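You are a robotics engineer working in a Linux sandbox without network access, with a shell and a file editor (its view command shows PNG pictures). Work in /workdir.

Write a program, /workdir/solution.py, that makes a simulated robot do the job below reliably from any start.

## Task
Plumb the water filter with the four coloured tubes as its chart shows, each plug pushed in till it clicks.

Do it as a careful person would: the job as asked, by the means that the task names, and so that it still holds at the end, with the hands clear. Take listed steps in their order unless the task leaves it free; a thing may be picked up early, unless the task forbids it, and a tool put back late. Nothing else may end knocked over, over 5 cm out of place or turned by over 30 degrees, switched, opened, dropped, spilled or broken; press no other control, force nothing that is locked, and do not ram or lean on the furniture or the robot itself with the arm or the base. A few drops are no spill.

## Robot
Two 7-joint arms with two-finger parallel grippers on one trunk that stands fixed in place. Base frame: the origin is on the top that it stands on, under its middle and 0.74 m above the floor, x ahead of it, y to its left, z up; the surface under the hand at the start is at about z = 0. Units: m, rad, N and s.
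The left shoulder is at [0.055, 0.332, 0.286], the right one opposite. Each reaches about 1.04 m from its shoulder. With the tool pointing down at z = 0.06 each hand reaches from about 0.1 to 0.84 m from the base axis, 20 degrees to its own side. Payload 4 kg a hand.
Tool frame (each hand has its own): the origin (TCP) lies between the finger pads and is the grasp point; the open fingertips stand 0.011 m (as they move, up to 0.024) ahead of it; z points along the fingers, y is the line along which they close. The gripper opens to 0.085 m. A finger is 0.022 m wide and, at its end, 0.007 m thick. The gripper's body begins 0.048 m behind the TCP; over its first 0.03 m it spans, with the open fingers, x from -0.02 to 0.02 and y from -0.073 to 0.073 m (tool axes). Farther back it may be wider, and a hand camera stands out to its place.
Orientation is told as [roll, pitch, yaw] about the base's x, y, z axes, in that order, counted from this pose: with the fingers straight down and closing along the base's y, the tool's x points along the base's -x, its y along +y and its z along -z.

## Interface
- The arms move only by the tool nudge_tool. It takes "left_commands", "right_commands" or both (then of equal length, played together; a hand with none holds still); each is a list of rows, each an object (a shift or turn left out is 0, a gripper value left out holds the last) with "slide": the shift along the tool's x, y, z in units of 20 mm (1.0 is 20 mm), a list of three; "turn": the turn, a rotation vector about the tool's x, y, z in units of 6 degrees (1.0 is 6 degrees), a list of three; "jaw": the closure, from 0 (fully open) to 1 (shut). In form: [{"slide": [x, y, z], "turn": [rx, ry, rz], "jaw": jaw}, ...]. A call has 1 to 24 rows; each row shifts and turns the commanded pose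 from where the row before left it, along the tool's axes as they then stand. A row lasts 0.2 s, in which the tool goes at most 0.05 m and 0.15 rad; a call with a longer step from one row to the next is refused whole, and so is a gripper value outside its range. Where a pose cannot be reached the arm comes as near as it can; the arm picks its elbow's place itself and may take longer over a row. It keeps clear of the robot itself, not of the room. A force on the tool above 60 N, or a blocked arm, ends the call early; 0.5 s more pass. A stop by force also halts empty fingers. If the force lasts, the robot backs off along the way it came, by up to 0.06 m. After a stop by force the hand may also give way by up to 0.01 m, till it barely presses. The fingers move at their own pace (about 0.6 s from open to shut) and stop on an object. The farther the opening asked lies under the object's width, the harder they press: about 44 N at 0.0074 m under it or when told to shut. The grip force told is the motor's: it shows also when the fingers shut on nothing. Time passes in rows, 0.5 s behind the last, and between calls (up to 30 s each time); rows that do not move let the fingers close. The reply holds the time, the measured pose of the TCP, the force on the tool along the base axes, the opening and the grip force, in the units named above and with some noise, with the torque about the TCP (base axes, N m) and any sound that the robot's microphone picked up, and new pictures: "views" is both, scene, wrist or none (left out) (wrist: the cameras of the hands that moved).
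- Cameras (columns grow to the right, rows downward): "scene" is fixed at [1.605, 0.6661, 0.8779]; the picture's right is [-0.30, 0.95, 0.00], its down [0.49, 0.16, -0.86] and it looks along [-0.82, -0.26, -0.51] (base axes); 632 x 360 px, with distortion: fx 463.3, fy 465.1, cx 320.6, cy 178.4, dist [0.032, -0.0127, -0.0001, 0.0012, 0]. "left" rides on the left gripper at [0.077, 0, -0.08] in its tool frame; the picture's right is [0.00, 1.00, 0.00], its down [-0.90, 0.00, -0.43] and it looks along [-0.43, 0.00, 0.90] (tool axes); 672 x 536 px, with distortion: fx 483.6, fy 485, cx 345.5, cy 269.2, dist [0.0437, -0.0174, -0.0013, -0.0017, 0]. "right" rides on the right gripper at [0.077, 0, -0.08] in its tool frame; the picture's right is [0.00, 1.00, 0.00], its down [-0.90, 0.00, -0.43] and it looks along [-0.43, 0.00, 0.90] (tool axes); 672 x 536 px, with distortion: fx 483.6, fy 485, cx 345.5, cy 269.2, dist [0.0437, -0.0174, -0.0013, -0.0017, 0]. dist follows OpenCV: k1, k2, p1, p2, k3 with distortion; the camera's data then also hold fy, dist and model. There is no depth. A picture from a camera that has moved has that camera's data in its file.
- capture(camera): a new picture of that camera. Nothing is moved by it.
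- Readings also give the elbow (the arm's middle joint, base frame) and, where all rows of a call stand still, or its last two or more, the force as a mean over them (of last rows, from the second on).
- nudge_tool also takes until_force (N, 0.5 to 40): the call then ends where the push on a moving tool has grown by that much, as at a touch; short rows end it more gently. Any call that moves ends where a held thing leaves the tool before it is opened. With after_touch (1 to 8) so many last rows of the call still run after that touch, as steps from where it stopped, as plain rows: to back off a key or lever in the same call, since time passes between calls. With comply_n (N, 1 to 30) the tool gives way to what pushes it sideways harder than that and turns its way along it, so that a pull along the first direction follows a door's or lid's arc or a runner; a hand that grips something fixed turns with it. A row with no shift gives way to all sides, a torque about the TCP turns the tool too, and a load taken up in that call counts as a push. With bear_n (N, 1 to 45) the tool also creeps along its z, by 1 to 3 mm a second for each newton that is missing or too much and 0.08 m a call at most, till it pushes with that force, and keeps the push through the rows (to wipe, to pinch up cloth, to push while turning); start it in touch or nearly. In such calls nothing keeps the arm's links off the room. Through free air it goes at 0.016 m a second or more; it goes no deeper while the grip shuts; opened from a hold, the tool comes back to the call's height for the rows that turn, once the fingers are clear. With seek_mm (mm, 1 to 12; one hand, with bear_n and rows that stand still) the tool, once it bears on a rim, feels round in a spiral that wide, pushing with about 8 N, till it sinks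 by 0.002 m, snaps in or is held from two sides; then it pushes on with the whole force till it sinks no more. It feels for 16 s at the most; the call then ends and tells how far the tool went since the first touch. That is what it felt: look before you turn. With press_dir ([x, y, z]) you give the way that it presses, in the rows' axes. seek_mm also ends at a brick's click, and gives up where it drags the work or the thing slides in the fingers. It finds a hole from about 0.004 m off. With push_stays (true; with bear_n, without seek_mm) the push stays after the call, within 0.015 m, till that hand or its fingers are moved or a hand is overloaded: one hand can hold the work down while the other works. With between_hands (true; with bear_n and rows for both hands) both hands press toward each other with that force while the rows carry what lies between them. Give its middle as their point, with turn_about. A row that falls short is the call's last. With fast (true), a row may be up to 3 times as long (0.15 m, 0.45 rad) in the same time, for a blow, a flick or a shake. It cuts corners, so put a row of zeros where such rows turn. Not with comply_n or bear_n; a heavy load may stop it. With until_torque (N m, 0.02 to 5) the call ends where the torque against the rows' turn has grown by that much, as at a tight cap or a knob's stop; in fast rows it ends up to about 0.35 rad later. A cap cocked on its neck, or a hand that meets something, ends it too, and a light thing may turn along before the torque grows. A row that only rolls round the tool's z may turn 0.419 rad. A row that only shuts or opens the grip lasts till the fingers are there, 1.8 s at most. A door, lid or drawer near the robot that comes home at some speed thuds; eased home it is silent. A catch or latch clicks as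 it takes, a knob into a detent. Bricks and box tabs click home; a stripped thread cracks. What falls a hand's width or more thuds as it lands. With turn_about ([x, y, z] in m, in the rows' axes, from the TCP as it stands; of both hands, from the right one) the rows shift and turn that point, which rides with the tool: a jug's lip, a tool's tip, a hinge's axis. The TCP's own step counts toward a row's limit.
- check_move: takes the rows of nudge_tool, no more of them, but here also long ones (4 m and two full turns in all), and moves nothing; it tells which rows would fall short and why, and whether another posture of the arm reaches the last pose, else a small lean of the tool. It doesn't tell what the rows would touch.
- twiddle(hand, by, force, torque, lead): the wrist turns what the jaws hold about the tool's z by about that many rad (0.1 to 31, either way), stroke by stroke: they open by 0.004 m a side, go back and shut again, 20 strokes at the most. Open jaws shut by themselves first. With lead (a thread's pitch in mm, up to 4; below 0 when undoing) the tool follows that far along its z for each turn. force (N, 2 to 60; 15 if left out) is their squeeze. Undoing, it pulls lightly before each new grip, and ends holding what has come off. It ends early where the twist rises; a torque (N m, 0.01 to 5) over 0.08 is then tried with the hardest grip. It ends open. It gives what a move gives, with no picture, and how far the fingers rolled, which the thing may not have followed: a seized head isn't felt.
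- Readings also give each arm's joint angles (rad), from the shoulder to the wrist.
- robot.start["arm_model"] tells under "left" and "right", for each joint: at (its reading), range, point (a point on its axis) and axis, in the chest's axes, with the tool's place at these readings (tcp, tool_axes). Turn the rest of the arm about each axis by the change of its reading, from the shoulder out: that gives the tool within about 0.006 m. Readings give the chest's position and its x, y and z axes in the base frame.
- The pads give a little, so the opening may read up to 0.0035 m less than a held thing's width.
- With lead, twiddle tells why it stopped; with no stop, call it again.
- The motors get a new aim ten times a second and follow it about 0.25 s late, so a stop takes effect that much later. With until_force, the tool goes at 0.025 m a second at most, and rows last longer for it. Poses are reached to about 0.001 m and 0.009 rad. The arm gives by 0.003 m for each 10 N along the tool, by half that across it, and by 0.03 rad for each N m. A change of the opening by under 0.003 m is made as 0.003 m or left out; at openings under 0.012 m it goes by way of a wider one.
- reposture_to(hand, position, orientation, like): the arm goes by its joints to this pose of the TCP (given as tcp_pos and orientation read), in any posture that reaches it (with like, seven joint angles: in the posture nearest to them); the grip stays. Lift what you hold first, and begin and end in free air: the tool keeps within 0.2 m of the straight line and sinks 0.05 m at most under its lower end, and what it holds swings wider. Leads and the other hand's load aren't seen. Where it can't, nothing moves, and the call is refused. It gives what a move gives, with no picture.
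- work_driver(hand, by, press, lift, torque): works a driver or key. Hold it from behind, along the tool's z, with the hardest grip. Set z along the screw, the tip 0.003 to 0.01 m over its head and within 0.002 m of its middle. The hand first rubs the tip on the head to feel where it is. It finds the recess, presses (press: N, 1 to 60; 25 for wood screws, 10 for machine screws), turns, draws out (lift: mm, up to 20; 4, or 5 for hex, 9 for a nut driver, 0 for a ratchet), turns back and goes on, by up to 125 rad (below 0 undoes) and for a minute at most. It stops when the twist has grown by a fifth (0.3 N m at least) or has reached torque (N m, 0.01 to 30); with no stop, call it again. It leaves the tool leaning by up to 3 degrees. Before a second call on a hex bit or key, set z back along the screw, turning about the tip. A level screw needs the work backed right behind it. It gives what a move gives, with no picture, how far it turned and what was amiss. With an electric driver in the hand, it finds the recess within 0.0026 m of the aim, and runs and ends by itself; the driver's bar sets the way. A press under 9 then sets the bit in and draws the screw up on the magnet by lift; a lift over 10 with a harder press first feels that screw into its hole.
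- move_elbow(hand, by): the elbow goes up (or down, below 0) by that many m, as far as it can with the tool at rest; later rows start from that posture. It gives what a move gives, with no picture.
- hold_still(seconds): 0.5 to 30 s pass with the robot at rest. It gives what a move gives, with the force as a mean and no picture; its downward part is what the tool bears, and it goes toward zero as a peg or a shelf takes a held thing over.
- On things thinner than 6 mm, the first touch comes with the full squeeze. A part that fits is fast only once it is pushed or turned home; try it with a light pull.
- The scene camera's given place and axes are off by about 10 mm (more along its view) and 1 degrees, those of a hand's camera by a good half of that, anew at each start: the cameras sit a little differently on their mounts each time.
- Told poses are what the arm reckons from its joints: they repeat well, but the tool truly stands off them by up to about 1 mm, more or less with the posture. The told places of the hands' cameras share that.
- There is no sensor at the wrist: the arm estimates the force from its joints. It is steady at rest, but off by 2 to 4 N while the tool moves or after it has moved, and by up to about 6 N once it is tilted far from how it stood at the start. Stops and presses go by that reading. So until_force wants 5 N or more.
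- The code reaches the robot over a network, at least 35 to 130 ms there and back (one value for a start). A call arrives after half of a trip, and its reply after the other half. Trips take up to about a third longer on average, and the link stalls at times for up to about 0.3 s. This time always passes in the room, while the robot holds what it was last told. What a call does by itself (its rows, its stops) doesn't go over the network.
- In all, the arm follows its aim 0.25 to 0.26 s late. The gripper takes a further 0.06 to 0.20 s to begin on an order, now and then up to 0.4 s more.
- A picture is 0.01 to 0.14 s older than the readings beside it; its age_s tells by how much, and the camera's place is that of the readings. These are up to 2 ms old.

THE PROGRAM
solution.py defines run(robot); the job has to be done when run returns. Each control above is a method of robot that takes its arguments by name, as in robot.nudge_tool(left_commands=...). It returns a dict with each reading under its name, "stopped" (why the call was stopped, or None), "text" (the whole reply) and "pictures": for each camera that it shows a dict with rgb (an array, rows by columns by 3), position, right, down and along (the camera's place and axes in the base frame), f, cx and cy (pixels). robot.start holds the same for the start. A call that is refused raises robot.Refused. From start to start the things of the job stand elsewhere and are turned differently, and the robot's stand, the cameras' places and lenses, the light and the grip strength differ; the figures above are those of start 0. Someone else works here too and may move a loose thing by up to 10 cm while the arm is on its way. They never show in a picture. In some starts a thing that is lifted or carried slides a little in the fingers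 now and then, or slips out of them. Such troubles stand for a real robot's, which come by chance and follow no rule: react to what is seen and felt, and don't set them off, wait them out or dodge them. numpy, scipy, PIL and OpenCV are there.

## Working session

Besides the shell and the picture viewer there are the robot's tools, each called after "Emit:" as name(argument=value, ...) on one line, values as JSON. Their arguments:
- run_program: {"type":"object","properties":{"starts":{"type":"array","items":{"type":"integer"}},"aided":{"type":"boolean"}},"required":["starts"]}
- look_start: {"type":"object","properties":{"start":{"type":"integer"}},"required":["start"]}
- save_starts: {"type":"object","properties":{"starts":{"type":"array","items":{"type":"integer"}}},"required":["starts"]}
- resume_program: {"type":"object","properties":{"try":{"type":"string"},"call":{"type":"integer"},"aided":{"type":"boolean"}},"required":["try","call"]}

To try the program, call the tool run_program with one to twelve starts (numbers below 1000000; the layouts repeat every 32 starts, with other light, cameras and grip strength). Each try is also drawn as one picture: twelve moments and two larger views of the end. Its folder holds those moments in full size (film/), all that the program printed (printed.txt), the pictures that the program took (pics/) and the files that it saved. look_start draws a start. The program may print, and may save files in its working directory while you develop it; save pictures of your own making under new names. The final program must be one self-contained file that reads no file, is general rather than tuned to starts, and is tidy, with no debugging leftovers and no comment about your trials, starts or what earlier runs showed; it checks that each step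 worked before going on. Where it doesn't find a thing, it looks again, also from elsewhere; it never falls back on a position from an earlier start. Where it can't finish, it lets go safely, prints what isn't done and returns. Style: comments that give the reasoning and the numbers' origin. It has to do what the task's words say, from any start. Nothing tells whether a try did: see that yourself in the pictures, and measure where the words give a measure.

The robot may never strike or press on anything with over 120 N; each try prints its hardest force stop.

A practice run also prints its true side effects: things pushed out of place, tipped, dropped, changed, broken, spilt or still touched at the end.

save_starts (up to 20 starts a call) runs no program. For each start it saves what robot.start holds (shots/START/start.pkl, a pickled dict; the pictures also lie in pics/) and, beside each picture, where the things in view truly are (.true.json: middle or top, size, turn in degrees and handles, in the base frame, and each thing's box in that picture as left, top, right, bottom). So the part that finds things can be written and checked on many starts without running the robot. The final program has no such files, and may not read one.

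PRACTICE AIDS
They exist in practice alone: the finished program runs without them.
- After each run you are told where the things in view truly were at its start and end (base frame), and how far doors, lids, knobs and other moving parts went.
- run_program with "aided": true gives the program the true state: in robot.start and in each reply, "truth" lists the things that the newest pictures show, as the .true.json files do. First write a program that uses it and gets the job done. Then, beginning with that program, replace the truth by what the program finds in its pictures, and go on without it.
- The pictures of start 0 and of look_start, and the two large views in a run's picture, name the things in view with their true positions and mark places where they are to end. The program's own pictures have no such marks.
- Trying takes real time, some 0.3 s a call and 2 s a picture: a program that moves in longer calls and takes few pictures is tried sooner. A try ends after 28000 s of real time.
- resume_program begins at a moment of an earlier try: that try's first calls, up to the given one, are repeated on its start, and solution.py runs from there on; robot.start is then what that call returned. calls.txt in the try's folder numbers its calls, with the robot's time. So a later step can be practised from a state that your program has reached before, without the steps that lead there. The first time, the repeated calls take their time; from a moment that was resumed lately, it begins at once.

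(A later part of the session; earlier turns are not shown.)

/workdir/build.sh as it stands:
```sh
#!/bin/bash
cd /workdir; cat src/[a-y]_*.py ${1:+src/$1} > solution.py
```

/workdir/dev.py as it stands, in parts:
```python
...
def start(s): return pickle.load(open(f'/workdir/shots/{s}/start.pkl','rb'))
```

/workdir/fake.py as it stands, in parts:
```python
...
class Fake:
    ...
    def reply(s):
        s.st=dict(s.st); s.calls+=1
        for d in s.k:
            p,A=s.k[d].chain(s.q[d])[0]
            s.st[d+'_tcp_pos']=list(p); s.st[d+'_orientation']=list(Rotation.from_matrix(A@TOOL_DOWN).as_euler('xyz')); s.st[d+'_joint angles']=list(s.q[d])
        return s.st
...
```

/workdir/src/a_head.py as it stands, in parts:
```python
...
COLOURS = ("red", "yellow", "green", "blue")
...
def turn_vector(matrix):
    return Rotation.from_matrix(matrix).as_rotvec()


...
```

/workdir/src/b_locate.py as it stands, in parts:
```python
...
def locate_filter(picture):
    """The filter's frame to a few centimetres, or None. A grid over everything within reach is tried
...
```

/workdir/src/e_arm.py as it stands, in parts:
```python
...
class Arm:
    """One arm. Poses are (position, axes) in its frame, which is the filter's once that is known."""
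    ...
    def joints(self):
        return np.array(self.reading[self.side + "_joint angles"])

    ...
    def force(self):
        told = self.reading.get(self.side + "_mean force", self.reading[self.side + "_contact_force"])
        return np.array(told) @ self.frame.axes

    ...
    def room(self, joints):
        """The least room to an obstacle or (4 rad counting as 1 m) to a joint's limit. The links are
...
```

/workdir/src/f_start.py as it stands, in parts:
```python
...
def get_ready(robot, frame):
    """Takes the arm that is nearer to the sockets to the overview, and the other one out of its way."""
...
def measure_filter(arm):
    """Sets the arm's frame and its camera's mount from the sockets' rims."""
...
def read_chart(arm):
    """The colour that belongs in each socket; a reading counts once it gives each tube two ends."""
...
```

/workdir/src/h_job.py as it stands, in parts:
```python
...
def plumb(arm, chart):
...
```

Emit:
run_program(starts=[10,17,25,28,6,19,16,15,2,7,8,18])

```text
start 10: the program ran to its end; ended at 381 s after 292 calls; force stops 0; side effects: none; picture: runs/012_start10/film.png
truly, at the start (base frame, m): red tube middle [0.362, -0.597, 0.004]; red tube plug middle [0.41, -0.487, 0.008], turned -43.0 degrees; red tube plug middle [0.469, -0.542, 0.008], turned -43.0 degrees; yellow tube middle [0.202, -0.475, 0.004]; yellow tube plug middle [0.286, -0.39, 0.008], turned -65.0 degrees; yellow tube plug middle [0.321, -0.463, 0.008], turned -65.0 degrees; green tube middle [0.562, -0.684, 0.004]; green tube plug middle [0.587, -0.567, 0.008], turned -31.0 degrees; green tube plug middle [0.655, -0.609, 0.008], turned -31.0 degrees; blue tube middle [0.414, -0.542, 0.008]; blue tube plug middle [0.461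, -0.434, 0.008], turned -46.0 degrees; blue tube plug middle [0.517, -0.491, 0.008], turned -45.0 degrees
truly, at the end (base frame, m): red tube middle [0.373, -0.602, 0.004]; red tube plug middle [0.458, -0.535, 0.008], turned -70.0 degrees; red tube plug middle [0.473, -0.548, 0.008], turned -46.0 degrees; yellow tube middle [0.419, -0.488, 0.024]; yellow tube plug middle [0.434, -0.353, 0.04], turned -45.0 degrees; yellow tube plug middle [0.555, -0.474, 0.04], turned -45.0 degrees; green tube middle [0.461, -0.53, 0.026]; green tube plug middle [0.47, -0.39, 0.04], turned -45.0 degrees; green tube plug middle [0.602, -0.523, 0.04], turned -46.0 degrees; blue tube middle [0.591, -0.663, 0.026]; blue tube plug middle [0.64, -0.559, 0.04], turned -44.0 degrees; blue tube plug middle [0.689, -0.608, 0.04], turned -46.0 degrees
TROUBLE missed the plug
TROUBLE missed the plug
TROUBLE missed the plug
TROUBLE missed the plug
TROUBLE no click
TROUBLE stopped in row 1 (right hand): the arm was blocked (hand on something outside); the commanded pose is now the measured one
TROUBLE stopped in row 1 (right hand): the arm was blocked (hand on something outside); the commanded pose is now the measured one
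RESULT left [0, 3, 5]

start 17: the program crashed; ended at 209 s after 163 calls; force stops 0; side effects: none; picture: runs/012_start17/film.png
truly, at the start (base frame, m): red tube middle [0.705, 0.375, 0.007]; red tube plug middle [0.704, 0.492, 0.008], turned -16.0 degrees; red tube plug middle [0.726, 0.477, 0.008], turned 11.0 degrees; yellow tube middle [0.58, 0.154, 0.004]; yellow tube plug middle [0.478, 0.215, 0.008], turned 40.0 degrees; yellow tube plug middle [0.539, 0.266, 0.008], turned 40.0 degrees; green tube middle [0.782, 0.452, 0.004]; green tube plug middle [0.715, 0.552, 0.008], turned 17.0 degrees; green tube plug middle [0.792, 0.57, 0.008], turned 13.0 degrees; blue tube middle [0.665, 0.378, 0.004]; blue tube plug middle [0.552, 0.413, 0.008], turned 52.0 degrees; blue tube plug middle [0.598, 0.48, 0.008], turned 52.0 degrees
truly, at the end (base frame, m): red tube middle [0.763, 0.388, 0.007]; red tube plug middle [0.699, 0.481, 0.008], turned -133.0 degrees; red tube plug middle [0.729, 0.485, 0.01], turned -176.0 degrees; yellow tube middle [0.559, 0.349, 0.023]; yellow tube plug middle [0.423, 0.363, 0.04], turned 45.0 degrees; yellow tube plug middle [0.545, 0.485, 0.04], turned 45.0 degrees; green tube middle [0.783, 0.453, 0.004]; green tube plug middle [0.724, 0.556, 0.008], turned 13.0 degrees; green tube plug middle [0.792, 0.57, 0.008], turned 14.0 degrees; blue tube middle [0.732, 0.515, 0.025]; blue tube plug middle [0.629, 0.569, 0.04], turned 44.0 degrees; blue tube plug middle [0.678, 0.618, 0.04], turned 45.0 degrees; chrome dome cover middle [0.86, 0.705, 0.016], turned 45.0 degrees; worn cartridge middle [0.826, 0.782, 0.039], turned 45.0 degrees
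TROUBLE missed the plug
Traceback (most recent call last):
  File "solution.py", line 942, in run
    plumb(arm, chart)
    ~~~~~^^^^^^^^^^^^
  File "solution.py", line 907, in plumb
    plugs = sorted([f for f in survey(arm) if f[0].colour == colour][:len(sockets)], key=lambda f: f[0].middle[1])
                               ~~~~~~^^^^^
  File "solution.py", line 886, in survey
    arm.move(pose)
    ~~~~~~~~^^^^^^
  File "solution.py", line 613, in move
    self.move(between(self.aim, pose, count=2)[0], (), step, halvings - 1)
    ~~~~~~~~~^^^^^^^^^^^^^^^^^^^^^^^^^^^^^^^^^^^^^^^^^^^^^^^^^^^^^^^^^^^^^
  File "solution.py", line 613, in move
    self.move(between(self.aim, pose, count=2)[0], (), step, halvings - 1)
    ~~~~~~~~~^^^^^^^^^^^^^^^^^^^^^^^^^^^^^^^^^^^^^^^^^^^^^^^^^^^^^^^^^^^^^
  File "solution.py", line 613, in move
    self.move(between(self.aim, pose, count=2)[0], (), step, halvings - 1)
    ~~~~~~~~~^^^^^^^^^^^^^^^^^^^^^^^^^^^^^^^^^^^^^^^^^^^^^^^^^^^^^^^^^^^^^
  File "solution.py", line 612, in move
    raise Trouble("no clear way for the arm")
<run_path>.Trouble: no clear way for the arm

start 25: the program crashed; ended at 164 s after 117 calls; force stops 0; side effects: none; picture: runs/012_start25/film.png
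truly, at the start (base frame, m): red tube middle [0.436, -0.609, 0.006]; red tube plug middle [0.503, -0.529, 0.01], turned 153.0 degrees; red tube plug middle [0.535, -0.561, 0.008], turned 104.0 degrees; yellow tube middle [0.272, -0.442, 0.004]; yellow tube plug middle [0.318, -0.333, 0.008], turned -42.0 degrees; yellow tube plug middle [0.377, -0.385, 0.008], turned -43.0 degrees; green tube middle [0.544, -0.689, 0.004]; green tube plug middle [0.641, -0.618, 0.008], turned -73.0 degrees; green tube plug middle [0.664, -0.695, 0.008], turned -73.0 degrees; blue tube middle [0.366, -0.497, 0.004]; blue tube plug middle [0.446, -0.404, 0.008], turned -58.0 degrees; blue tube plug middle [0.48, -0.476, 0.008], turned -59.0 degrees
truly, at the end (base frame, m): red tube middle [0.441, -0.61, 0.005]; red tube plug middle [0.514, -0.535, 0.01], turned 148.0 degrees; red tube plug middle [0.543, -0.567, 0.008], turned 101.0 degrees; yellow tube middle [0.272, -0.442, 0.004]; yellow tube plug middle [0.318, -0.333, 0.008], turned -42.0 degrees; yellow tube plug middle [0.377, -0.385, 0.008], turned -43.0 degrees; green tube middle [0.544, -0.689, 0.004]; green tube plug middle [0.641, -0.618, 0.008], turned -74.0 degrees; green tube plug middle [0.664, -0.695, 0.008], turned -73.0 degrees; blue tube middle [0.586, -0.664, 0.024]; blue tube plug middle [0.637, -0.562, 0.04], turned -45.0 degrees; blue tube plug middle [0.689, -0.608, 0.04], turned -45.0 degrees; chrome dome cover middle [0.776, -0.79, 0.016], turned -45.0 degrees; worn cartridge middle [0.853, -0.755, 0.039], turned -45.0 degrees; new cartridge middle [0.725, -0.868, 0.039], turned -45.0 degrees
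TROUBLE missed the plug
TROUBLE no click
TROUBLE the arm does not reach its pose
Traceback (most recent call last):
  File "solution.py", line 914, in plumb
    insert(arm, pick(arm, *plugs[end]), sockets[end])
                ~~~~^^^^^^^^^^^^^^^^^^
  File "solution.py", line 784, in pick
    arm.move(raised(grasp, TRAVEL), [grasp])
    ~~~~~~~~^^^^^^^^^^^^^^^^^^^^^^^^^^^^^^^^
  File "solution.py", line 624, in move
    raise Trouble("the arm does not reach its pose")
<run_path>.Trouble: the arm does not reach its pose

During handling of the above exception, another exception occurred:

Traceback (most recent call last):
  File "solution.py", line 942, in run
    plumb(arm, chart)
    ~~~~~^^^^^^^^^^^^
  File "solution.py", line 919, in plumb
    let_go(arm)
    ~~~~~~^^^^^
  File "solution.py", line 873, in let_go
    arm.move(raised((arm.aim[0] + 0.005 * X, arm.aim[1]), TRAVEL + 0.02), step=0.015)
    ~~~~~~~~^^^^^^^^^^^^^^^^^^^^^^^^^^^^^^^^^^^^^^^^^^^^^^^^^^^^^^^^^^^^^^^^^^^^^^^^^
  File "solution.py", line 624, in move
    raise Trouble("the arm does not reach its pose")
<run_path>.Trouble: the arm does not reach its pose

start 28: the program ran to its end; ended at 390 s after 300 calls; force stops 0; side effects: none; picture: runs/012_start28/film.png
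truly, at the start (base frame, m): red tube middle [0.755, 0.437, 0.004]; red tube plug middle [0.635, 0.423, 0.008], turned 78.0 degrees; red tube plug middle [0.653, 0.492, 0.008], turned 83.0 degrees; yellow tube middle [0.549, 0.253, 0.004]; yellow tube plug middle [0.429, 0.239, 0.008], turned 78.0 degrees; yellow tube plug middle [0.449, 0.315, 0.008], turned 79.0 degrees; green tube middle [0.847, 0.559, 0.007]; green tube plug middle [0.745, 0.609, 0.008], turned -104.0 degrees; green tube plug middle [0.771, 0.628, 0.01], turned -146.0 degrees; blue tube middle [0.667, 0.274, 0.006]; blue tube plug middle [0.564, 0.321, 0.008], turned 44.0 degrees; blue tube plug middle [0.6, 0.376, 0.008], turned 50.0 degrees
truly, at the end (base frame, m): red tube middle [0.516, 0.306, 0.021]; red tube plug middle [0.375, 0.314, 0.04], turned 45.0 degrees; red tube plug middle [0.51, 0.445, 0.04], turned 44.0 degrees; yellow tube middle [0.6, 0.371, 0.023]; yellow tube plug middle [0.519, 0.436, 0.009], turned 22.0 degrees; yellow tube plug middle [0.547, 0.482, 0.04], turned 45.0 degrees; green tube middle [0.847, 0.559, 0.007]; green tube plug middle [0.745, 0.609, 0.008], turned -104.0 degrees; green tube plug middle [0.771, 0.628, 0.01], turned -146.0 degrees; blue tube middle [0.737, 0.516, 0.023]; blue tube plug middle [0.633, 0.566, 0.04], turned 44.0 degrees; blue tube plug middle [0.679, 0.618, 0.04], turned 45.0 degrees
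TROUBLE no click
TROUBLE out of reach
TROUBLE out of reach
TROUBLE no click
TROUBLE the arm does not reach its pose
TROUBLE the plug is gone
TROUBLE no click
TROUBLE missed the plug
TROUBLE out of reach
TROUBLE out of reach
TROUBLE out of reach
TROUBLE out of reach
RESULT left [1, 2, 3, 4, 5, 6]

start 6: the program crashed; ended at 226 s after 173 calls; force stops 0; side effects: none; picture: runs/012_start6/film.png
truly, at the start (base frame, m): red tube middle [0.659, 0.378, 0.007]; red tube plug middle [0.57, 0.459, 0.008], turned 24.0 degrees; red tube plug middle [0.644, 0.491, 0.008], turned 24.0 degrees; yellow tube middle [0.493, 0.21, 0.004]; yellow tube plug middle [0.384, 0.259, 0.008], turned 46.0 degrees; yellow tube plug middle [0.439, 0.317, 0.008], turned 46.0 degrees; green tube middle [0.791, 0.328, 0.004]; green tube plug middle [0.693, 0.398, 0.008], turned 35.0 degrees; green tube plug middle [0.759, 0.444, 0.008], turned 35.0 degrees; blue tube middle [0.583, 0.296, 0.004]; blue tube plug middle [0.483, 0.361, 0.008], turned 38.0 degrees; blue tube plug middle [0.546, 0.409, 0.008], turned 38.0 degrees
truly, at the end (base frame, m): red tube middle [0.675, 0.398, 0.006]; red tube plug middle [0.569, 0.46, 0.008], turned 34.0 degrees; red tube plug middle [0.653, 0.517, 0.008], turned 27.0 degrees; yellow tube middle [0.559, 0.345, 0.022]; yellow tube plug middle [0.423, 0.363, 0.04], turned 45.0 degrees; yellow tube plug middle [0.549, 0.48, 0.04], turned 44.0 degrees; green tube middle [0.788, 0.338, 0.004]; green tube plug middle [0.705, 0.427, 0.008], turned 28.0 degrees; green tube plug middle [0.759, 0.445, 0.008], turned 37.0 degrees; blue tube middle [0.735, 0.517, 0.025]; blue tube plug middle [0.63, 0.569, 0.04], turned 45.0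 degrees; blue tube plug middle [0.679, 0.618, 0.04], turned 45.0 degrees
TROUBLE no click
TROUBLE the arm does not reach its pose
Traceback (most recent call last):
  File "solution.py", line 914, in plumb
    insert(arm, pick(arm, *plugs[end]), sockets[end])
                ~~~~^^^^^^^^^^^^^^^^^^
  File "solution.py", line 784, in pick
    arm.move(raised(grasp, TRAVEL), [grasp])
    ~~~~~~~~^^^^^^^^^^^^^^^^^^^^^^^^^^^^^^^^
  File "solution.py", line 624, in move
    raise Trouble("the arm does not reach its pose")
<run_path>.Trouble: the arm does not reach its pose

During handling of the above exception, another exception occurred:

Traceback (most recent call last):
  File "solution.py", line 942, in run
    plumb(arm, chart)
    ~~~~~^^^^^^^^^^^^
  File "solution.py", line 919, in plumb
    let_go(arm)
    ~~~~~~^^^^^
  File "solution.py", line 873, in let_go
    arm.move(raised((arm.aim[0] + 0.005 * X, arm.aim[1]), TRAVEL + 0.02), step=0.015)
    ~~~~~~~~^^^^^^^^^^^^^^^^^^^^^^^^^^^^^^^^^^^^^^^^^^^^^^^^^^^^^^^^^^^^^^^^^^^^^^^^^
  File "solution.py", line 624, in move
    raise Trouble("the arm does not reach its pose")
<run_path>.Trouble: the arm does not reach its pose

start 19: the program crashed; ended at 164 s after 121 calls; force stops 0; side effects: none; picture: runs/012_start19/film.png
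truly, at the start (base frame, m): red tube middle [0.716, 0.377, 0.004]; red tube plug middle [0.606, 0.423, 0.008], turned 47.0 degrees; red tube plug middle [0.66, 0.483, 0.008], turned 48.0 degrees; yellow tube middle [0.498, 0.183, 0.004]; yellow tube plug middle [0.387, 0.228, 0.008], turned 48.0 degrees; yellow tube plug middle [0.44, 0.287, 0.008], turned 48.0 degrees; green tube middle [0.732, 0.396, 0.006]; green tube plug middle [0.631, 0.464, 0.008], turned 37.0 degrees; green tube plug middle [0.698, 0.508, 0.008], turned 38.0 degrees; blue tube middle [0.628, 0.298, 0.004]; blue tube plug middle [0.516, 0.339, 0.008], turned 51.0 degrees; blue tube plug middle [0.566, 0.401, 0.008], turned 51.0 degrees
truly, at the end (base frame, m): red tube middle [0.716, 0.377, 0.004]; red tube plug middle [0.608, 0.426, 0.008], turned 46.0 degrees; red tube plug middle [0.66, 0.483, 0.008], turned 48.0 degrees; yellow tube middle [0.498, 0.183, 0.004]; yellow tube plug middle [0.387, 0.228, 0.008], turned 48.0 degrees; yellow tube plug middle [0.44, 0.287, 0.008], turned 48.0 degrees; green tube middle [0.732, 0.396, 0.006]; green tube plug middle [0.631, 0.464, 0.008], turned 37.0 degrees; green tube plug middle [0.698, 0.509, 0.008], turned 38.0 degrees; blue tube middle [0.736, 0.516, 0.024]; blue tube plug middle [0.633, 0.566, 0.04], turned 44.0 degrees; blue tube plug middle [0.679, 0.618, 0.04], turned 45.0 degrees; chrome dome cover middle [0.861, 0.705, 0.016], turned 45.0 degrees; worn cartridge middle [0.826, 0.782, 0.039], turned 45.0 degrees
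TROUBLE no click
TROUBLE the arm does not reach its pose
TROUBLE the arm does not reach its pose
Traceback (most recent call last):
  File "solution.py", line 914, in plumb
    insert(arm, pick(arm, *plugs[end]), sockets[end])
                ~~~~^^^^^^^^^^^^^^^^^^
  File "solution.py", line 784, in pick
    arm.move(raised(grasp, TRAVEL), [grasp])
    ~~~~~~~~^^^^^^^^^^^^^^^^^^^^^^^^^^^^^^^^
  File "solution.py", line 624, in move
    raise Trouble("the arm does not reach its pose")
<run_path>.Trouble: the arm does not reach its pose

During handling of the above exception, another exception occurred:

Traceback (most recent call last):
  File "solution.py", line 942, in run
    plumb(arm, chart)
    ~~~~~^^^^^^^^^^^^
  File "solution.py", line 919, in plumb
    let_go(arm)
    ~~~~~~^^^^^
  File "solution.py", line 873, in let_go
    arm.move(raised((arm.aim[0] + 0.005 * X, arm.aim[1]), TRAVEL + 0.02), step=0.015)
    ~~~~~~~~^^^^^^^^^^^^^^^^^^^^^^^^^^^^^^^^^^^^^^^^^^^^^^^^^^^^^^^^^^^^^^^^^^^^^^^^^
  File "solution.py", line 624, in move
    raise Trouble("the arm does not reach its pose")
<run_path>.Trouble: the arm does not reach its pose

start 16: the program crashed; ended at 344 s after 270 calls; force stops 1, the hardest at 66 N; side effects: none; picture: runs/012_start16/film.png
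truly, at the start (base frame, m): red tube middle [0.467, -0.626, 0.004]; red tube plug middle [0.497, -0.511, 0.008], turned -34.0 degrees; red tube plug middle [0.563, -0.555, 0.008], turned -34.0 degrees; yellow tube middle [0.315, -0.432, 0.004]; yellow tube plug middle [0.323, -0.313, 0.008], turned -23.0 degrees; yellow tube plug middle [0.396, -0.345, 0.008], turned -23.0 degrees; green tube middle [0.402, -0.748, 0.003]; green tube plug middle [0.439, -0.634, 0.008], turned -38.0 degrees; green tube plug middle [0.504, -0.684, 0.008], turned -38.0 degrees; blue tube middle [0.343, -0.571, 0.004]; blue tube plug middle [0.381, -0.458, 0.008], turned -38.0 degrees; blue tube plug middle [0.444, -0.507, 0.008], turned -38.0 degrees
truly, at the end (base frame, m): red tube middle [0.386, -0.451, 0.027]; red tube plug middle [0.385, -0.304, 0.04], turned -44.0 degrees; red tube plug middle [0.519, -0.437, 0.04], turned -45.0 degrees; yellow tube middle [0.409, -0.473, 0.025]; yellow tube plug middle [0.434, -0.353, 0.04], turned -45.0 degrees; yellow tube plug middle [0.554, -0.474, 0.04], turned -47.0 degrees; green tube middle [0.4, -0.539, 0.015]; green tube plug middle [0.468, -0.392, 0.04], turned -45.0 degrees; green tube plug middle [0.514, -0.649, 0.008], turned -110.0 degrees; blue tube middle [0.586, -0.663, 0.024]; blue tube plug middle [0.64, -0.559, 0.04], turned -45.0 degrees; blue tube plug middle [0.689, -0.608, 0.04], turned -46.0 degrees
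TROUBLE missed the plug
TROUBLE no click
TROUBLE stopped in row 1 (right hand): the held thing left the tool; the commanded pose is now the measured one
TROUBLE stopped in row 1 (right hand): the force on the tool passed its limit at 66 N (the readings are from after the stop); the commanded pose is now the measured one
TROUBLE the arm does not reach its pose
Traceback (most recent call last):
  File "solution.py", line 914, in plumb
    insert(arm, pick(arm, *plugs[end]), sockets[end])
                ~~~~^^^^^^^^^^^^^^^^^^
  File "solution.py", line 784, in pick
    arm.move(raised(grasp, TRAVEL), [grasp])
    ~~~~~~~~^^^^^^^^^^^^^^^^^^^^^^^^^^^^^^^^
  File "solution.py", line 624, in move
    raise Trouble("the arm does not reach its pose")
<run_path>.Trouble: the arm does not reach its pose

During handling of the above exception, another exception occurred:

Traceback (most recent call last):
  File "solution.py", line 942, in run
    plumb(arm, chart)
    ~~~~~^^^^^^^^^^^^
  File "solution.py", line 919, in plumb
    let_go(arm)
    ~~~~~~^^^^^
  File "solution.py", line 873, in let_go
    arm.move(raised((arm.aim[0] + 0.005 * X, arm.aim[1]), TRAVEL + 0.02), step=0.015)
    ~~~~~~~~^^^^^^^^^^^^^^^^^^^^^^^^^^^^^^^^^^^^^^^^^^^^^^^^^^^^^^^^^^^^^^^^^^^^^^^^^
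  File "solution.py", line 618, in move
    raise Trouble(stopped)
<run_path>.Trouble: stopped in row 2 (right hand): the held thing left the tool; the commanded pose is now the measured one

start 15: the program ran to its end; ended at 372 s after 273 calls; force stops 1, the hardest at 60 N; side effects: none; picture: runs/012_start15/film.png
truly, at the start (base frame, m): red tube middle [0.74, 0.403, 0.004]; red tube plug middle [0.621, 0.418, 0.008], turned 63.0 degrees; red tube plug middle [0.657, 0.49, 0.008], turned 63.0 degrees; yellow tube middle [0.623, 0.195, 0.005]; yellow tube plug middle [0.512, 0.244, 0.008], turned 47.0 degrees; yellow tube plug middle [0.57, 0.3, 0.008], turned 47.0 degrees; green tube middle [0.815, 0.366, 0.005]; green tube plug middle [0.698, 0.397, 0.008], turned 54.0 degrees; green tube plug middle [0.758, 0.477, 0.008], turned 45.0 degrees; blue tube middle [0.572, 0.262, 0.004]; blue tube plug middle [0.478, 0.337, 0.008], turned 32.0 degrees; blue tube plug middle [0.547, 0.379, 0.008], turned 32.0 degrees
truly, at the end (base frame, m): red tube middle [0.522, 0.317, 0.022]; red tube plug middle [0.375, 0.314, 0.04], turned 46.0 degrees; red tube plug middle [0.508, 0.448, 0.04], turned 45.0 degrees; yellow tube middle [0.545, 0.338, 0.027]; yellow tube plug middle [0.423, 0.363, 0.04], turned 45.0 degrees; yellow tube plug middle [0.545, 0.484, 0.04], turned 43.0 degrees; green tube middle [0.613, 0.35, 0.014]; green tube plug middle [0.46, 0.4, 0.04], turned 45.0 degrees; green tube plug middle [0.734, 0.473, 0.008], turned -32.0 degrees; blue tube middle [0.729, 0.512, 0.025]; blue tube plug middle [0.63, 0.569, 0.04], turned 45.0 degrees; blue tube plug middle [0.679, 0.618, 0.04], turned 45.0 degrees
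TROUBLE missed the plug
TROUBLE missed the plug
TROUBLE missed the plug
RESULT left [5]

start 2: the program ran to its end; ended at 432 s after 345 calls; force stops 0; side effects: none; picture: runs/012_start2/film.png
truly, at the start (base frame, m): red tube middle [0.716, 0.403, 0.004]; red tube plug middle [0.604, 0.424, 0.008], turned 66.0 degrees; red tube plug middle [0.637, 0.497, 0.008], turned 66.0 degrees; yellow tube middle [0.579, 0.168, 0.004]; yellow tube plug middle [0.467, 0.211, 0.008], turned 49.0 degrees; yellow tube plug middle [0.52, 0.272, 0.008], turned 49.0 degrees; green tube middle [0.827, 0.421, 0.004]; green tube plug middle [0.718, 0.47, 0.008], turned 46.0 degrees; green tube plug middle [0.773, 0.528, 0.008], turned 46.0 degrees; blue tube middle [0.569, 0.299, 0.004]; blue tube plug middle [0.461, 0.35, 0.008], turned 45.0 degrees; blue tube plug middle [0.517, 0.407, 0.008], turned 45.0 degrees
truly, at the end (base frame, m): red tube middle [0.51, 0.304, 0.021]; red tube plug middle [0.374, 0.314, 0.04], turned 45.0 degrees; red tube plug middle [0.508, 0.448, 0.04], turned 45.0 degrees; yellow tube middle [0.56, 0.345, 0.023]; yellow tube plug middle [0.423, 0.363, 0.04], turned 45.0 degrees; yellow tube plug middle [0.549, 0.48, 0.04], turned 43.0 degrees; green tube middle [0.6, 0.391, 0.026]; green tube plug middle [0.46, 0.4, 0.04], turned 45.0 degrees; green tube plug middle [0.593, 0.533, 0.04], turned 45.0 degrees; blue tube middle [0.715, 0.502, 0.033]; blue tube plug middle [0.631, 0.568, 0.04], turned 45.0 degrees; blue tube plug middle [0.678, 0.618, 0.04], turned 44.0 degrees
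TROUBLE missed the plug
TROUBLE no click
TROUBLE the arm does not reach its pose
TROUBLE missed the plug
TROUBLE stopped in row 15 (left hand): the arm was blocked; the commanded pose is now the measured one
RESULT left [4]

start 7: the program crashed; ended at 442 s after 326 calls; force stops 0; side effects: none; picture: runs/012_start7/film.png
truly, at the start (base frame, m): red tube middle [0.672, 0.296, 0.006]; red tube plug middle [0.566, 0.346, 0.008], turned 46.0 degrees; red tube plug middle [0.61, 0.398, 0.008], turned 49.0 degrees; yellow tube middle [0.516, 0.155, 0.004]; yellow tube plug middle [0.433, 0.241, 0.008], turned 24.0 degrees; yellow tube plug middle [0.506, 0.274, 0.008], turned 24.0 degrees; green tube middle [0.787, 0.459, 0.004]; green tube plug middle [0.7, 0.542, 0.008], turned 27.0 degrees; green tube plug middle [0.772, 0.578, 0.008], turned 27.0 degrees; blue tube middle [0.6, 0.302, 0.004]; blue tube plug middle [0.492, 0.352, 0.008], turned 44.0 degrees; blue tube plug middle [0.547, 0.41, 0.008], turned 46.0 degrees
truly, at the end (base frame, m): red tube middle [0.515, 0.308, 0.022]; red tube plug middle [0.375, 0.314, 0.04], turned 46.0 degrees; red tube plug middle [0.508, 0.448, 0.04], turned 45.0 degrees; yellow tube middle [0.599, 0.387, 0.022]; yellow tube plug middle [0.574, 0.489, 0.047], turned 0.0 degrees; yellow tube plug middle [0.549, 0.48, 0.039], turned 44.0 degrees; green tube middle [0.602, 0.389, 0.026]; green tube plug middle [0.46, 0.4, 0.04], turned 46.0 degrees; green tube plug middle [0.596, 0.529, 0.04], turned 44.0 degrees; blue tube middle [0.717, 0.479, 0.017]; blue tube plug middle [0.57, 0.431, 0.008], turned 92.0 degrees; blue tube plug middle [0.681, 0.616, 0.04], turned 44.0 degrees
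TROUBLE no click
TROUBLE out of reach
TROUBLE out of reach
TROUBLE out of reach
TROUBLE no click
TROUBLE the arm does not reach its pose
TROUBLE the plug is gone
TROUBLE the plug is gone
TROUBLE no click
TROUBLE no click
TROUBLE the arm does not reach its pose
Traceback (most recent call last):
  File "solution.py", line 914, in plumb
    insert(arm, pick(arm, *plugs[end]), sockets[end])
                ~~~~^^^^^^^^^^^^^^^^^^
  File "solution.py", line 784, in pick
    arm.move(raised(grasp, TRAVEL), [grasp])
    ~~~~~~~~^^^^^^^^^^^^^^^^^^^^^^^^^^^^^^^^
  File "solution.py", line 624, in move
    raise Trouble("the arm does not reach its pose")
<run_path>.Trouble: the arm does not reach its pose

During handling of the above exception, another exception occurred:

Traceback (most recent call last):
  File "solution.py", line 942, in run
    plumb(arm, chart)
    ~~~~~^^^^^^^^^^^^
  File "solution.py", line 919, in plumb
    let_go(arm)
    ~~~~~~^^^^^
  File "solution.py", line 873, in let_go
    arm.move(raised((arm.aim[0] + 0.005 * X, arm.aim[1]), TRAVEL + 0.02), step=0.015)
    ~~~~~~~~^^^^^^^^^^^^^^^^^^^^^^^^^^^^^^^^^^^^^^^^^^^^^^^^^^^^^^^^^^^^^^^^^^^^^^^^^
  File "solution.py", line 618, in move
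    raise Trouble(stopped)
<run_path>.Trouble: stopped in row 2 (left hand): the held thing left the tool; the commanded pose is now the measured one

start 8: the program crashed; ended at 58 s after 40 calls; force stops 0; side effects: none; picture: runs/012_start8/film.png
truly, at the start (base frame, m): red tube middle [0.401, -0.7, 0.004]; red tube plug middle [0.438, -0.586, 0.008], turned -37.0 degrees; red tube plug middle [0.501, -0.634, 0.008], turned -37.0 degrees; yellow tube middle [0.173, -0.486, 0.004]; yellow tube plug middle [0.271, -0.419, 0.008], turned -75.0 degrees; yellow tube plug middle [0.292, -0.496, 0.008], turned -75.0 degrees; green tube middle [0.583, -0.789, 0.004]; green tube plug middle [0.566, -0.67, 0.008], turned -11.0 degrees; green tube plug middle [0.644, -0.686, 0.008], turned -11.0 degrees; blue tube middle [0.344, -0.544, 0.004]; blue tube plug middle [0.37, -0.427, 0.008], turned -32.0 degrees; blue tube plug middle [0.438, -0.47, 0.008], turned -32.0 degrees
truly, at the end (base frame, m): red tube middle [0.401, -0.7, 0.004]; red tube plug middle [0.438, -0.586, 0.008], turned -37.0 degrees; red tube plug middle [0.501, -0.634, 0.008], turned -37.0 degrees; yellow tube middle [0.173, -0.486, 0.004]; yellow tube plug middle [0.271, -0.419, 0.008], turned -75.0 degrees; yellow tube plug middle [0.292, -0.496, 0.008], turned -75.0 degrees; green tube middle [0.583, -0.789, 0.004]; green tube plug middle [0.566, -0.67, 0.008], turned -11.0 degrees; green tube plug middle [0.644, -0.686, 0.008], turned -11.0 degrees; blue tube middle [0.344, -0.544, 0.004]; blue tube plug middle [0.37, -0.427, 0.008], turned -32.0 degrees; blue tube plug middle [0.438, -0.47, 0.008], turned -32.0 degrees; chrome dome cover middle [0.74,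 -0.825, 0.016], turned -45.0 degrees; new cartridge middle [0.69, -0.904, 0.039], turned -45.0 degrees; worn cartridge middle [0.817, -0.791, 0.039], turned -45.0 degrees
TROUBLE no clear way for the arm
Traceback (most recent call last):
  File "solution.py", line 914, in plumb
    insert(arm, pick(arm, *plugs[end]), sockets[end])
                ~~~~^^^^^^^^^^^^^^^^^^
  File "solution.py", line 784, in pick
    arm.move(raised(grasp, TRAVEL), [grasp])
    ~~~~~~~~^^^^^^^^^^^^^^^^^^^^^^^^^^^^^^^^
  File "solution.py", line 614, in move
    return self.move(pose, then, step, halvings - 1)
           ~~~~~~~~~^^^^^^^^^^^^^^^^^^^^^^^^^^^^^^^^
  File "solution.py", line 613, in move
    self.move(between(self.aim, pose, count=2)[0], (), step, halvings - 1)
    ~~~~~~~~~^^^^^^^^^^^^^^^^^^^^^^^^^^^^^^^^^^^^^^^^^^^^^^^^^^^^^^^^^^^^^
  File "solution.py", line 613, in move
    self.move(between(self.aim, pose, count=2)[0], (), step, halvings - 1)
    ~~~~~~~~~^^^^^^^^^^^^^^^^^^^^^^^^^^^^^^^^^^^^^^^^^^^^^^^^^^^^^^^^^^^^^
  File "solution.py", line 612, in move
    raise Trouble("no clear way for the arm")
<run_path>.Trouble: no clear way for the arm

During handling of the above exception, another exception occurred:

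Traceback (most recent call last):
  File "solution.py", line 942, in run
    plumb(arm, chart)
    ~~~~~^^^^^^^^^^^^
  File "solution.py", line 919, in plumb
    let_go(arm)
    ~~~~~~^^^^^
  File "solution.py", line 873, in let_go
    arm.move(raised((arm.aim[0] + 0.005 * X, arm.aim[1]), TRAVEL + 0.02), step=0.015)
    ~~~~~~~~^^^^^^^^^^^^^^^^^^^^^^^^^^^^^^^^^^^^^^^^^^^^^^^^^^^^^^^^^^^^^^^^^^^^^^^^^
  File "solution.py", line 613, in move
    self.move(between(self.aim, pose, count=2)[0], (), step, halvings - 1)
    ~~~~~~~~~^^^^^^^^^^^^^^^^^^^^^^^^^^^^^^^^^^^^^^^^^^^^^^^^^^^^^^^^^^^^^
  File "solution.py", line 613, in move
    self.move(between(self.aim, pose, count=2)[0], (), step, halvings - 1)
    ~~~~~~~~~^^^^^^^^^^^^^^^^^^^^^^^^^^^^^^^^^^^^^^^^^^^^^^^^^^^^^^^^^^^^^
  File "solution.py", line 614, in move
    return self.move(pose, then, step, halvings - 1)
           ~~~~~~~~~^^^^^^^^^^^^^^^^^^^^^^^^^^^^^^^^
  File "solution.py", line 612, in move
    raise Trouble("no clear way for the arm")
<run_path>.Trouble: no clear way for the arm

start 18: the program ran to its end; ended at 379 s after 309 calls; force stops 0; side effects: none; picture: runs/012_start18/film.png
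truly, at the start (base frame, m): red tube middle [0.672, 0.414, 0.004]; red tube plug middle [0.557, 0.447, 0.008], turned 54.0 degrees; red tube plug middle [0.604, 0.512, 0.008], turned 54.0 degrees; yellow tube middle [0.516, 0.145, 0.004]; yellow tube plug middle [0.429, 0.228, 0.008], turned 27.0 degrees; yellow tube plug middle [0.501, 0.264, 0.008], turned 27.0 degrees; green tube middle [0.786, 0.471, 0.004]; green tube plug middle [0.708, 0.562, 0.008], turned 21.0 degrees; green tube plug middle [0.782, 0.591, 0.008], turned 21.0 degrees; blue tube middle [0.702, 0.346, 0.006]; blue tube plug middle [0.592, 0.39, 0.008], turned 48.0 degrees; blue tube plug middle [0.642, 0.45, 0.008], turned 49.0 degrees
truly, at the end (base frame, m): red tube middle [0.515, 0.308, 0.021]; red tube plug middle [0.375, 0.314, 0.04], turned 45.0 degrees; red tube plug middle [0.508, 0.448, 0.04], turned 44.0 degrees; yellow tube middle [0.613, 0.378, 0.016]; yellow tube plug middle [0.481, 0.374, 0.008], turned 78.0 degrees; yellow tube plug middle [0.549, 0.48, 0.039], turned 45.0 degrees; green tube middle [0.598, 0.391, 0.022]; green tube plug middle [0.46, 0.4, 0.04], turned 45.0 degrees; green tube plug middle [0.593, 0.533, 0.04], turned 45.0 degrees; blue tube middle [0.732, 0.515, 0.022]; blue tube plug middle [0.63, 0.569, 0.04], turned 45.0 degrees; blue tube plug middle [0.678, 0.618, 0.04], turned 44.0 degrees
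TROUBLE no click
TROUBLE the plug is gone
TROUBLE the plug is gone
TROUBLE the plug is gone
TROUBLE missed the plug
TROUBLE missed the plug
RESULT left [1, 4]
```

```bash
cd /workdir; for s in 19 6 25 2 18; do echo "#### $s"; grep -B7 "TROUBLE no click" runs/012_start$s/log.txt | cut -c1-190 | head -8; done; echo; grep -h "^push" runs/012*/log.txt | awk '{print}' | cut -c1-70 | sort | awk 'NR%3==0' | head -40
```

```text
#### 19
held <b 118.8 -2.4 8.0 yaw 59.6 pitch -0.1 m0.00> seen <b 119.5 -3.2 8.0 yaw 59.1 pitch -1.6 m0.90>
lifted [-0.1, 0.1, 0.4] 0.0164
carried roll 8 [1.1, 0.4, 0.9] 0.016
before <b 44.2 145.6 39.3 yaw 0.1 pitch -0.1 m0.00> seen <b 44.4 145.7 39.7 yaw -0.2 pitch -3.6 m0.96> shift [-0.1, -0.5, 0.1]
touch depth 13.1 [-13.1, -0.1, -0.4] [2.8, -0.5, 0.0]
push [] depth 15.0 [11.5, 2.6, -0.6]
eased depth 15.0 [2.5, 1.3, 0.3]
TROUBLE no click
#### 6
lifted [-1.6, -0.7, -2.4] 0.0159
carried roll 0 [1.5, 0.4, 0.4] 0.0157
before <y 44.6 25.8 40.6 yaw -0.0 pitch -0.1 m0.00> seen <y 43.1 25.6 39.3 yaw 0.1 pitch 0.9 m0.90> shift [0.3, -0.1, -0.0]
touch depth 4.0 [-4.0, 0.0, -0.5] [-0.7, -0.1, -1.5]
SEEK depth 13.0 [-13.0, -0.1, -0.8] <y 16.3 25.5 39.5 yaw -0.6 pitch -0.5 m0.00> stopped in row 2 (left hand): it sank and bears again, or is held from two sides; the commanded pose is now t
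push [] depth 13.7 [14.6, 2.5, -1.6]
eased depth 13.7 [2.8, 0.6, 0.8]
TROUBLE no click
#### 25
held <b 78.3 4.5 8.0 yaw 50.1 pitch -0.1 m0.00> seen <b 79.7 7.5 6.9 yaw 49.7 pitch -1.3 m0.86>
lifted [-1.6, -0.5, -2.2] 0.0159
carried roll 0 [-0.6, -2.0, -2.7] 0.0159
before <b 44.2 145.3 40.2 yaw -0.1 pitch -0.2 m0.00> seen <b 44.0 146.7 39.6 yaw 0.2 pitch -4.0 m0.94> shift [-0.3, -0.2, -0.3]
touch depth 11.3 [-11.3, -0.7, -1.1] [-2.5, -1.1, -4.8]
push [] depth 17.2 [1.5, -3.2, -2.9]
eased depth 17.3 [1.2, -2.9, -2.3]
TROUBLE no click
#### 2
lifted [-0.4, -0.3, -1.5] 0.0155
carried roll 0 [-2.5, -0.1, 1.0] 0.0155
before <y 44.9 24.9 40.1 yaw 0.1 pitch -0.2 m0.00> seen <y 43.6 25.0 38.9 yaw 0.0 pitch 0.3 m0.88> shift [0.1, 0.1, -0.2]
touch depth 4.1 [-4.1, 0.4, -0.4] [-1.8, -0.7, 0.5]
SEEK depth 13.0 [-13.0, 0.2, -0.6] <y 16.1 25.9 39.6 yaw -0.8 pitch -0.6 m0.00> stopped in row 2 (left hand): it sank and bears again, or is held from two sides; the commanded pose is now th
push [] depth 14.1 [9.6, 0.3, -0.5]
eased depth 14.0 [-0.6, 0.6, 0.0]
TROUBLE no click
#### 18
held <y 136.7 -163.3 8.0 yaw -18.2 pitch 0.0 m0.00> seen <y 136.4 -163.0 7.8 yaw -17.6 pitch -0.0 m0.85>
lifted [0.8, 1.5, -2.7] 0.0157
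carried roll 0 [-1.1, 1.3, -0.4] 0.0157
before <y 44.0 25.8 40.0 yaw 0.2 pitch -0.0 m0.00> seen <y 43.1 25.6 39.6 yaw 0.5 pitch 0.5 m0.98> shift [-0.1, 0.1, -0.1]
touch depth 12.1 [-12.1, -0.6, -0.3] [-0.6, 0.2, -1.6]
push [] depth 14.1 [12.2, 1.1, -0.6]
eased depth 14.0 [0.8, 2.2, -2.6]
TROUBLE no click

push ['heard: snap'] depth 15.8 [13.9, 1.7, 1.3]
push ['heard: snap'] depth 16.4 [12.4, -1.1, -0.4]
push ['heard: snap'] depth 16.6 [14.9, -1.1, 1.1]
push ['heard: snap'] depth 16.8 [15.8, -0.8, -1.3]
push ['heard: snap'] depth 16.9 [15.0, -1.7, 0.3]
push ['heard: snap'] depth 17.1 [15.2, 1.1, -0.1]
push ['heard: snap'] depth 17.5 [13.4, -0.7, -1.2]
push ['heard: snap'] depth 17.5 [17.7, -0.2, 2.0]
push ['heard: snap'] depth 17.6 [16.7, 1.0, 2.3]
push ['heard: snap'] depth 18.0 [27.2, 0.4, 0.9]
push ['heard: snap'] depth 18.5 [16.5, -1.1, -1.3]
push ['heard: snap'] depth 18.9 [13.6, -1.7, 0.3]
push ['heard: snap'] depth 19.2 [16.3, -0.2, 1.0]
push ['heard: snap'] depth 19.6 [26.0, -0.5, 1.2]
push ['heard: snap'] depth 21.0 [19.6, 0.7, -3.4]
push [] depth 14.1 [4.8, 0.3, -0.8]
push [] depth 14.4 [8.1, -0.4, -0.4]
push [] depth 14.8 [44.7, -2.7, 1.0]
push [] depth 16.5 [46.0, 0.1, 1.5]
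```

```bash
cd /workdir && cat > src/z_try.py <<'EOF'


def log(*things):
    def show(t):
        if isinstance(t, Plug):
            return "<%s %.1f %.1f %.1f yaw %.1f pitch %.1f m%.2f>" % (COLOURS[t.colour][0], *(1000 * t.middle), t.yaw, np.degrees(np.arcsin(t.axes[2, 0])), t.match)
        if isinstance(t, np.ndarray):
            return str((t.round(4) if np.abs(t).max() < 0.05 else t.round(2)).tolist())
        return str(t)[:160]
    with open("log.txt", "a") as f:
        f.write(" ".join(show(t) for t in things) + "\n")


def spy():
    import pickle
    note, look, play, reposture = Arm.note, Arm.look, Arm.play, Arm.reposture
    state = {"n": 0, "what": ""}

    def noting(arm, reply):
        out = note(arm, reply)
        state["n"] += 1
        p, A = arm.pose
        log("   .", state["n"], "t%.0f" % reply["clock"], state["what"], "p", (1000 * p).round(1).tolist(), "off", (1000 * (p - arm.aim[0])).round(1).tolist(),
            np.degrees(turn_vector(A @ arm.aim[1].T)).round(1).tolist(), "F", arm.force.round(1).tolist(), "w", arm.width, "q", arm.joints.round(2).tolist(), "room %.3f" % arm.room(arm.joints),
            *[l[:90] for l in reply["text"].splitlines() if l.startswith("heard")], ("STOP " + out[:100]) if out else "")
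        return out

    def looking(arm):
        view = look(arm)
        state["n"] += 1
        log("   . %d LOOK" % state["n"])
        pickle.dump(({k: v for k, v in view.picture.items() if k != "rgb"}, arm.frame.numbers, arm.mount, arm.pose, arm.width), open("look%03d.pkl" % state["n"], "wb"))
        return view

    def playing(arm, rows, **o):
        state["what"] = "rows%d%s" % (len(rows), ",".join(o))
        return play(arm, rows, **o)

    def reposturing(arm, *a):
        state["what"] = "repost"
        return reposture(arm, *a)
    Arm.note, Arm.look, Arm.play, Arm.reposture = noting, looking, playing, reposturing


def run(robot):
    import traceback
    spy()
    try:
        frame = locate_filter(robot.start["pictures"]["scene"])
        arm = get_ready(robot, frame)
        measure_filter(arm)
        chart = read_chart(arm)
        plumb(arm, chart)
    except Exception as e:
        open("log.txt", "a").write(traceback.format_exc())
        print("CRASH", repr(e)[:100])
EOF
./build.sh z_try.py
```

```text
(no output)
```

Emit:
run_program(starts=[19,8,2])

```text
start 19: the program ran to its end; ended at 153 s after 114 calls; force stops 0; side effects: none; picture: runs/013_start19/film.png
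truly, at the start (base frame, m): red tube middle [0.716, 0.377, 0.004]; red tube plug middle [0.606, 0.423, 0.008], turned 47.0 degrees; red tube plug middle [0.66, 0.483, 0.008], turned 48.0 degrees; yellow tube middle [0.498, 0.183, 0.004]; yellow tube plug middle [0.387, 0.228, 0.008], turned 48.0 degrees; yellow tube plug middle [0.44, 0.287, 0.008], turned 48.0 degrees; green tube middle [0.732, 0.396, 0.006]; green tube plug middle [0.631, 0.464, 0.008], turned 37.0 degrees; green tube plug middle [0.698, 0.508, 0.008], turned 38.0 degrees; blue tube middle [0.628, 0.298, 0.004]; blue tube plug middle [0.516, 0.339, 0.008], turned 51.0 degrees; blue tube plug middle [0.566, 0.401, 0.008], turned 51.0 degrees
truly, at the end (base frame, m): red tube middle [0.716, 0.377, 0.004]; red tube plug middle [0.609, 0.426, 0.008], turned 46.0 degrees; red tube plug middle [0.66, 0.483, 0.008], turned 48.0 degrees; yellow tube middle [0.498, 0.183, 0.004]; yellow tube plug middle [0.387, 0.228, 0.008], turned 48.0 degrees; yellow tube plug middle [0.44, 0.287, 0.008], turned 48.0 degrees; green tube middle [0.732, 0.396, 0.006]; green tube plug middle [0.631, 0.464, 0.008], turned 37.0 degrees; green tube plug middle [0.698, 0.509, 0.008], turned 38.0 degrees; blue tube middle [0.737, 0.515, 0.024]; blue tube plug middle [0.633, 0.566, 0.04], turned 44.0 degrees; blue tube plug middle [0.679, 0.618, 0.04], turned 45.0 degrees; chrome dome cover middle [0.861, 0.705, 0.016], turned 45.0 degrees; worn cartridge middle [0.826, 0.782, 0.039], turned 45.0 degrees
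CRASH Trouble('the arm does not reach its pose')

start 8: the program ran to its end; ended at 347 s after 271 calls; force stops 0; side effects: none; picture: runs/013_start8/film.png
truly, at the start (base frame, m): red tube middle [0.401, -0.7, 0.004]; red tube plug middle [0.438, -0.586, 0.008], turned -37.0 degrees; red tube plug middle [0.501, -0.634, 0.008], turned -37.0 degrees; yellow tube middle [0.173, -0.486, 0.004]; yellow tube plug middle [0.271, -0.419, 0.008], turned -75.0 degrees; yellow tube plug middle [0.292, -0.496, 0.008], turned -75.0 degrees; green tube middle [0.583, -0.789, 0.004]; green tube plug middle [0.566, -0.67, 0.008], turned -11.0 degrees; green tube plug middle [0.644, -0.686, 0.008], turned -11.0 degrees; blue tube middle [0.344, -0.544, 0.004]; blue tube plug middle [0.37, -0.427, 0.008], turned -32.0 degrees; blue tube plug middle [0.438, -0.47, 0.008], turned -32.0 degrees
truly, at the end (base frame, m): red tube middle [0.343, -0.479, 0.021]; red tube plug middle [0.35, -0.339, 0.04], turned -44.0 degrees; red tube plug middle [0.483, -0.473, 0.04], turned -45.0 degrees; yellow tube middle [0.384, -0.524, 0.023]; yellow tube plug middle [0.398, -0.388, 0.04], turned -44.0 degrees; yellow tube plug middle [0.52, -0.509, 0.04], turned -46.0 degrees; green tube middle [0.427, -0.565, 0.026]; green tube plug middle [0.435, -0.425, 0.04], turned -45.0 degrees; green tube plug middle [0.568, -0.558, 0.04], turned -45.0 degrees; blue tube middle [0.551, -0.698, 0.022]; blue tube plug middle [0.604, -0.595, 0.04], turned -46.0 degrees; blue tube plug middle [0.654, -0.643, 0.04], turned -46.0 degrees

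start 2: the program ran to its end; ended at 340 s after 267 calls; force stops 0; side effects: none; picture: runs/013_start2/film.png
truly, at the start (base frame, m): red tube middle [0.716, 0.403, 0.004]; red tube plug middle [0.604, 0.424, 0.008], turned 66.0 degrees; red tube plug middle [0.637, 0.497, 0.008], turned 66.0 degrees; yellow tube middle [0.579, 0.168, 0.004]; yellow tube plug middle [0.467, 0.211, 0.008], turned 49.0 degrees; yellow tube plug middle [0.52, 0.272, 0.008], turned 49.0 degrees; green tube middle [0.827, 0.421, 0.004]; green tube plug middle [0.718, 0.47, 0.008], turned 46.0 degrees; green tube plug middle [0.773, 0.528, 0.008], turned 46.0 degrees; blue tube middle [0.569, 0.299, 0.004]; blue tube plug middle [0.461, 0.35, 0.008], turned 45.0 degrees; blue tube plug middle [0.517, 0.407, 0.008], turned 45.0 degrees
truly, at the end (base frame, m): red tube middle [0.514, 0.301, 0.027]; red tube plug middle [0.379, 0.31, 0.04], turned 46.0 degrees; red tube plug middle [0.508, 0.448, 0.04], turned 45.0 degrees; yellow tube middle [0.501, 0.35, 0.028]; yellow tube plug middle [0.433, 0.219, 0.01], turned -12.0 degrees; yellow tube plug middle [0.549, 0.48, 0.04], turned 43.0 degrees; green tube middle [0.827, 0.421, 0.004]; green tube plug middle [0.717, 0.47, 0.008], turned 47.0 degrees; green tube plug middle [0.773, 0.528, 0.008], turned 46.0 degrees; blue tube middle [0.735, 0.517, 0.026]; blue tube plug middle [0.63, 0.569, 0.04], turned 45.0 degrees; blue tube plug middle [0.678, 0.618, 0.04], turned 45.0 degrees
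CRASH Trouble('stopped in row 2 (left hand): the held thing left the tool; the commanded pose is now the m
```

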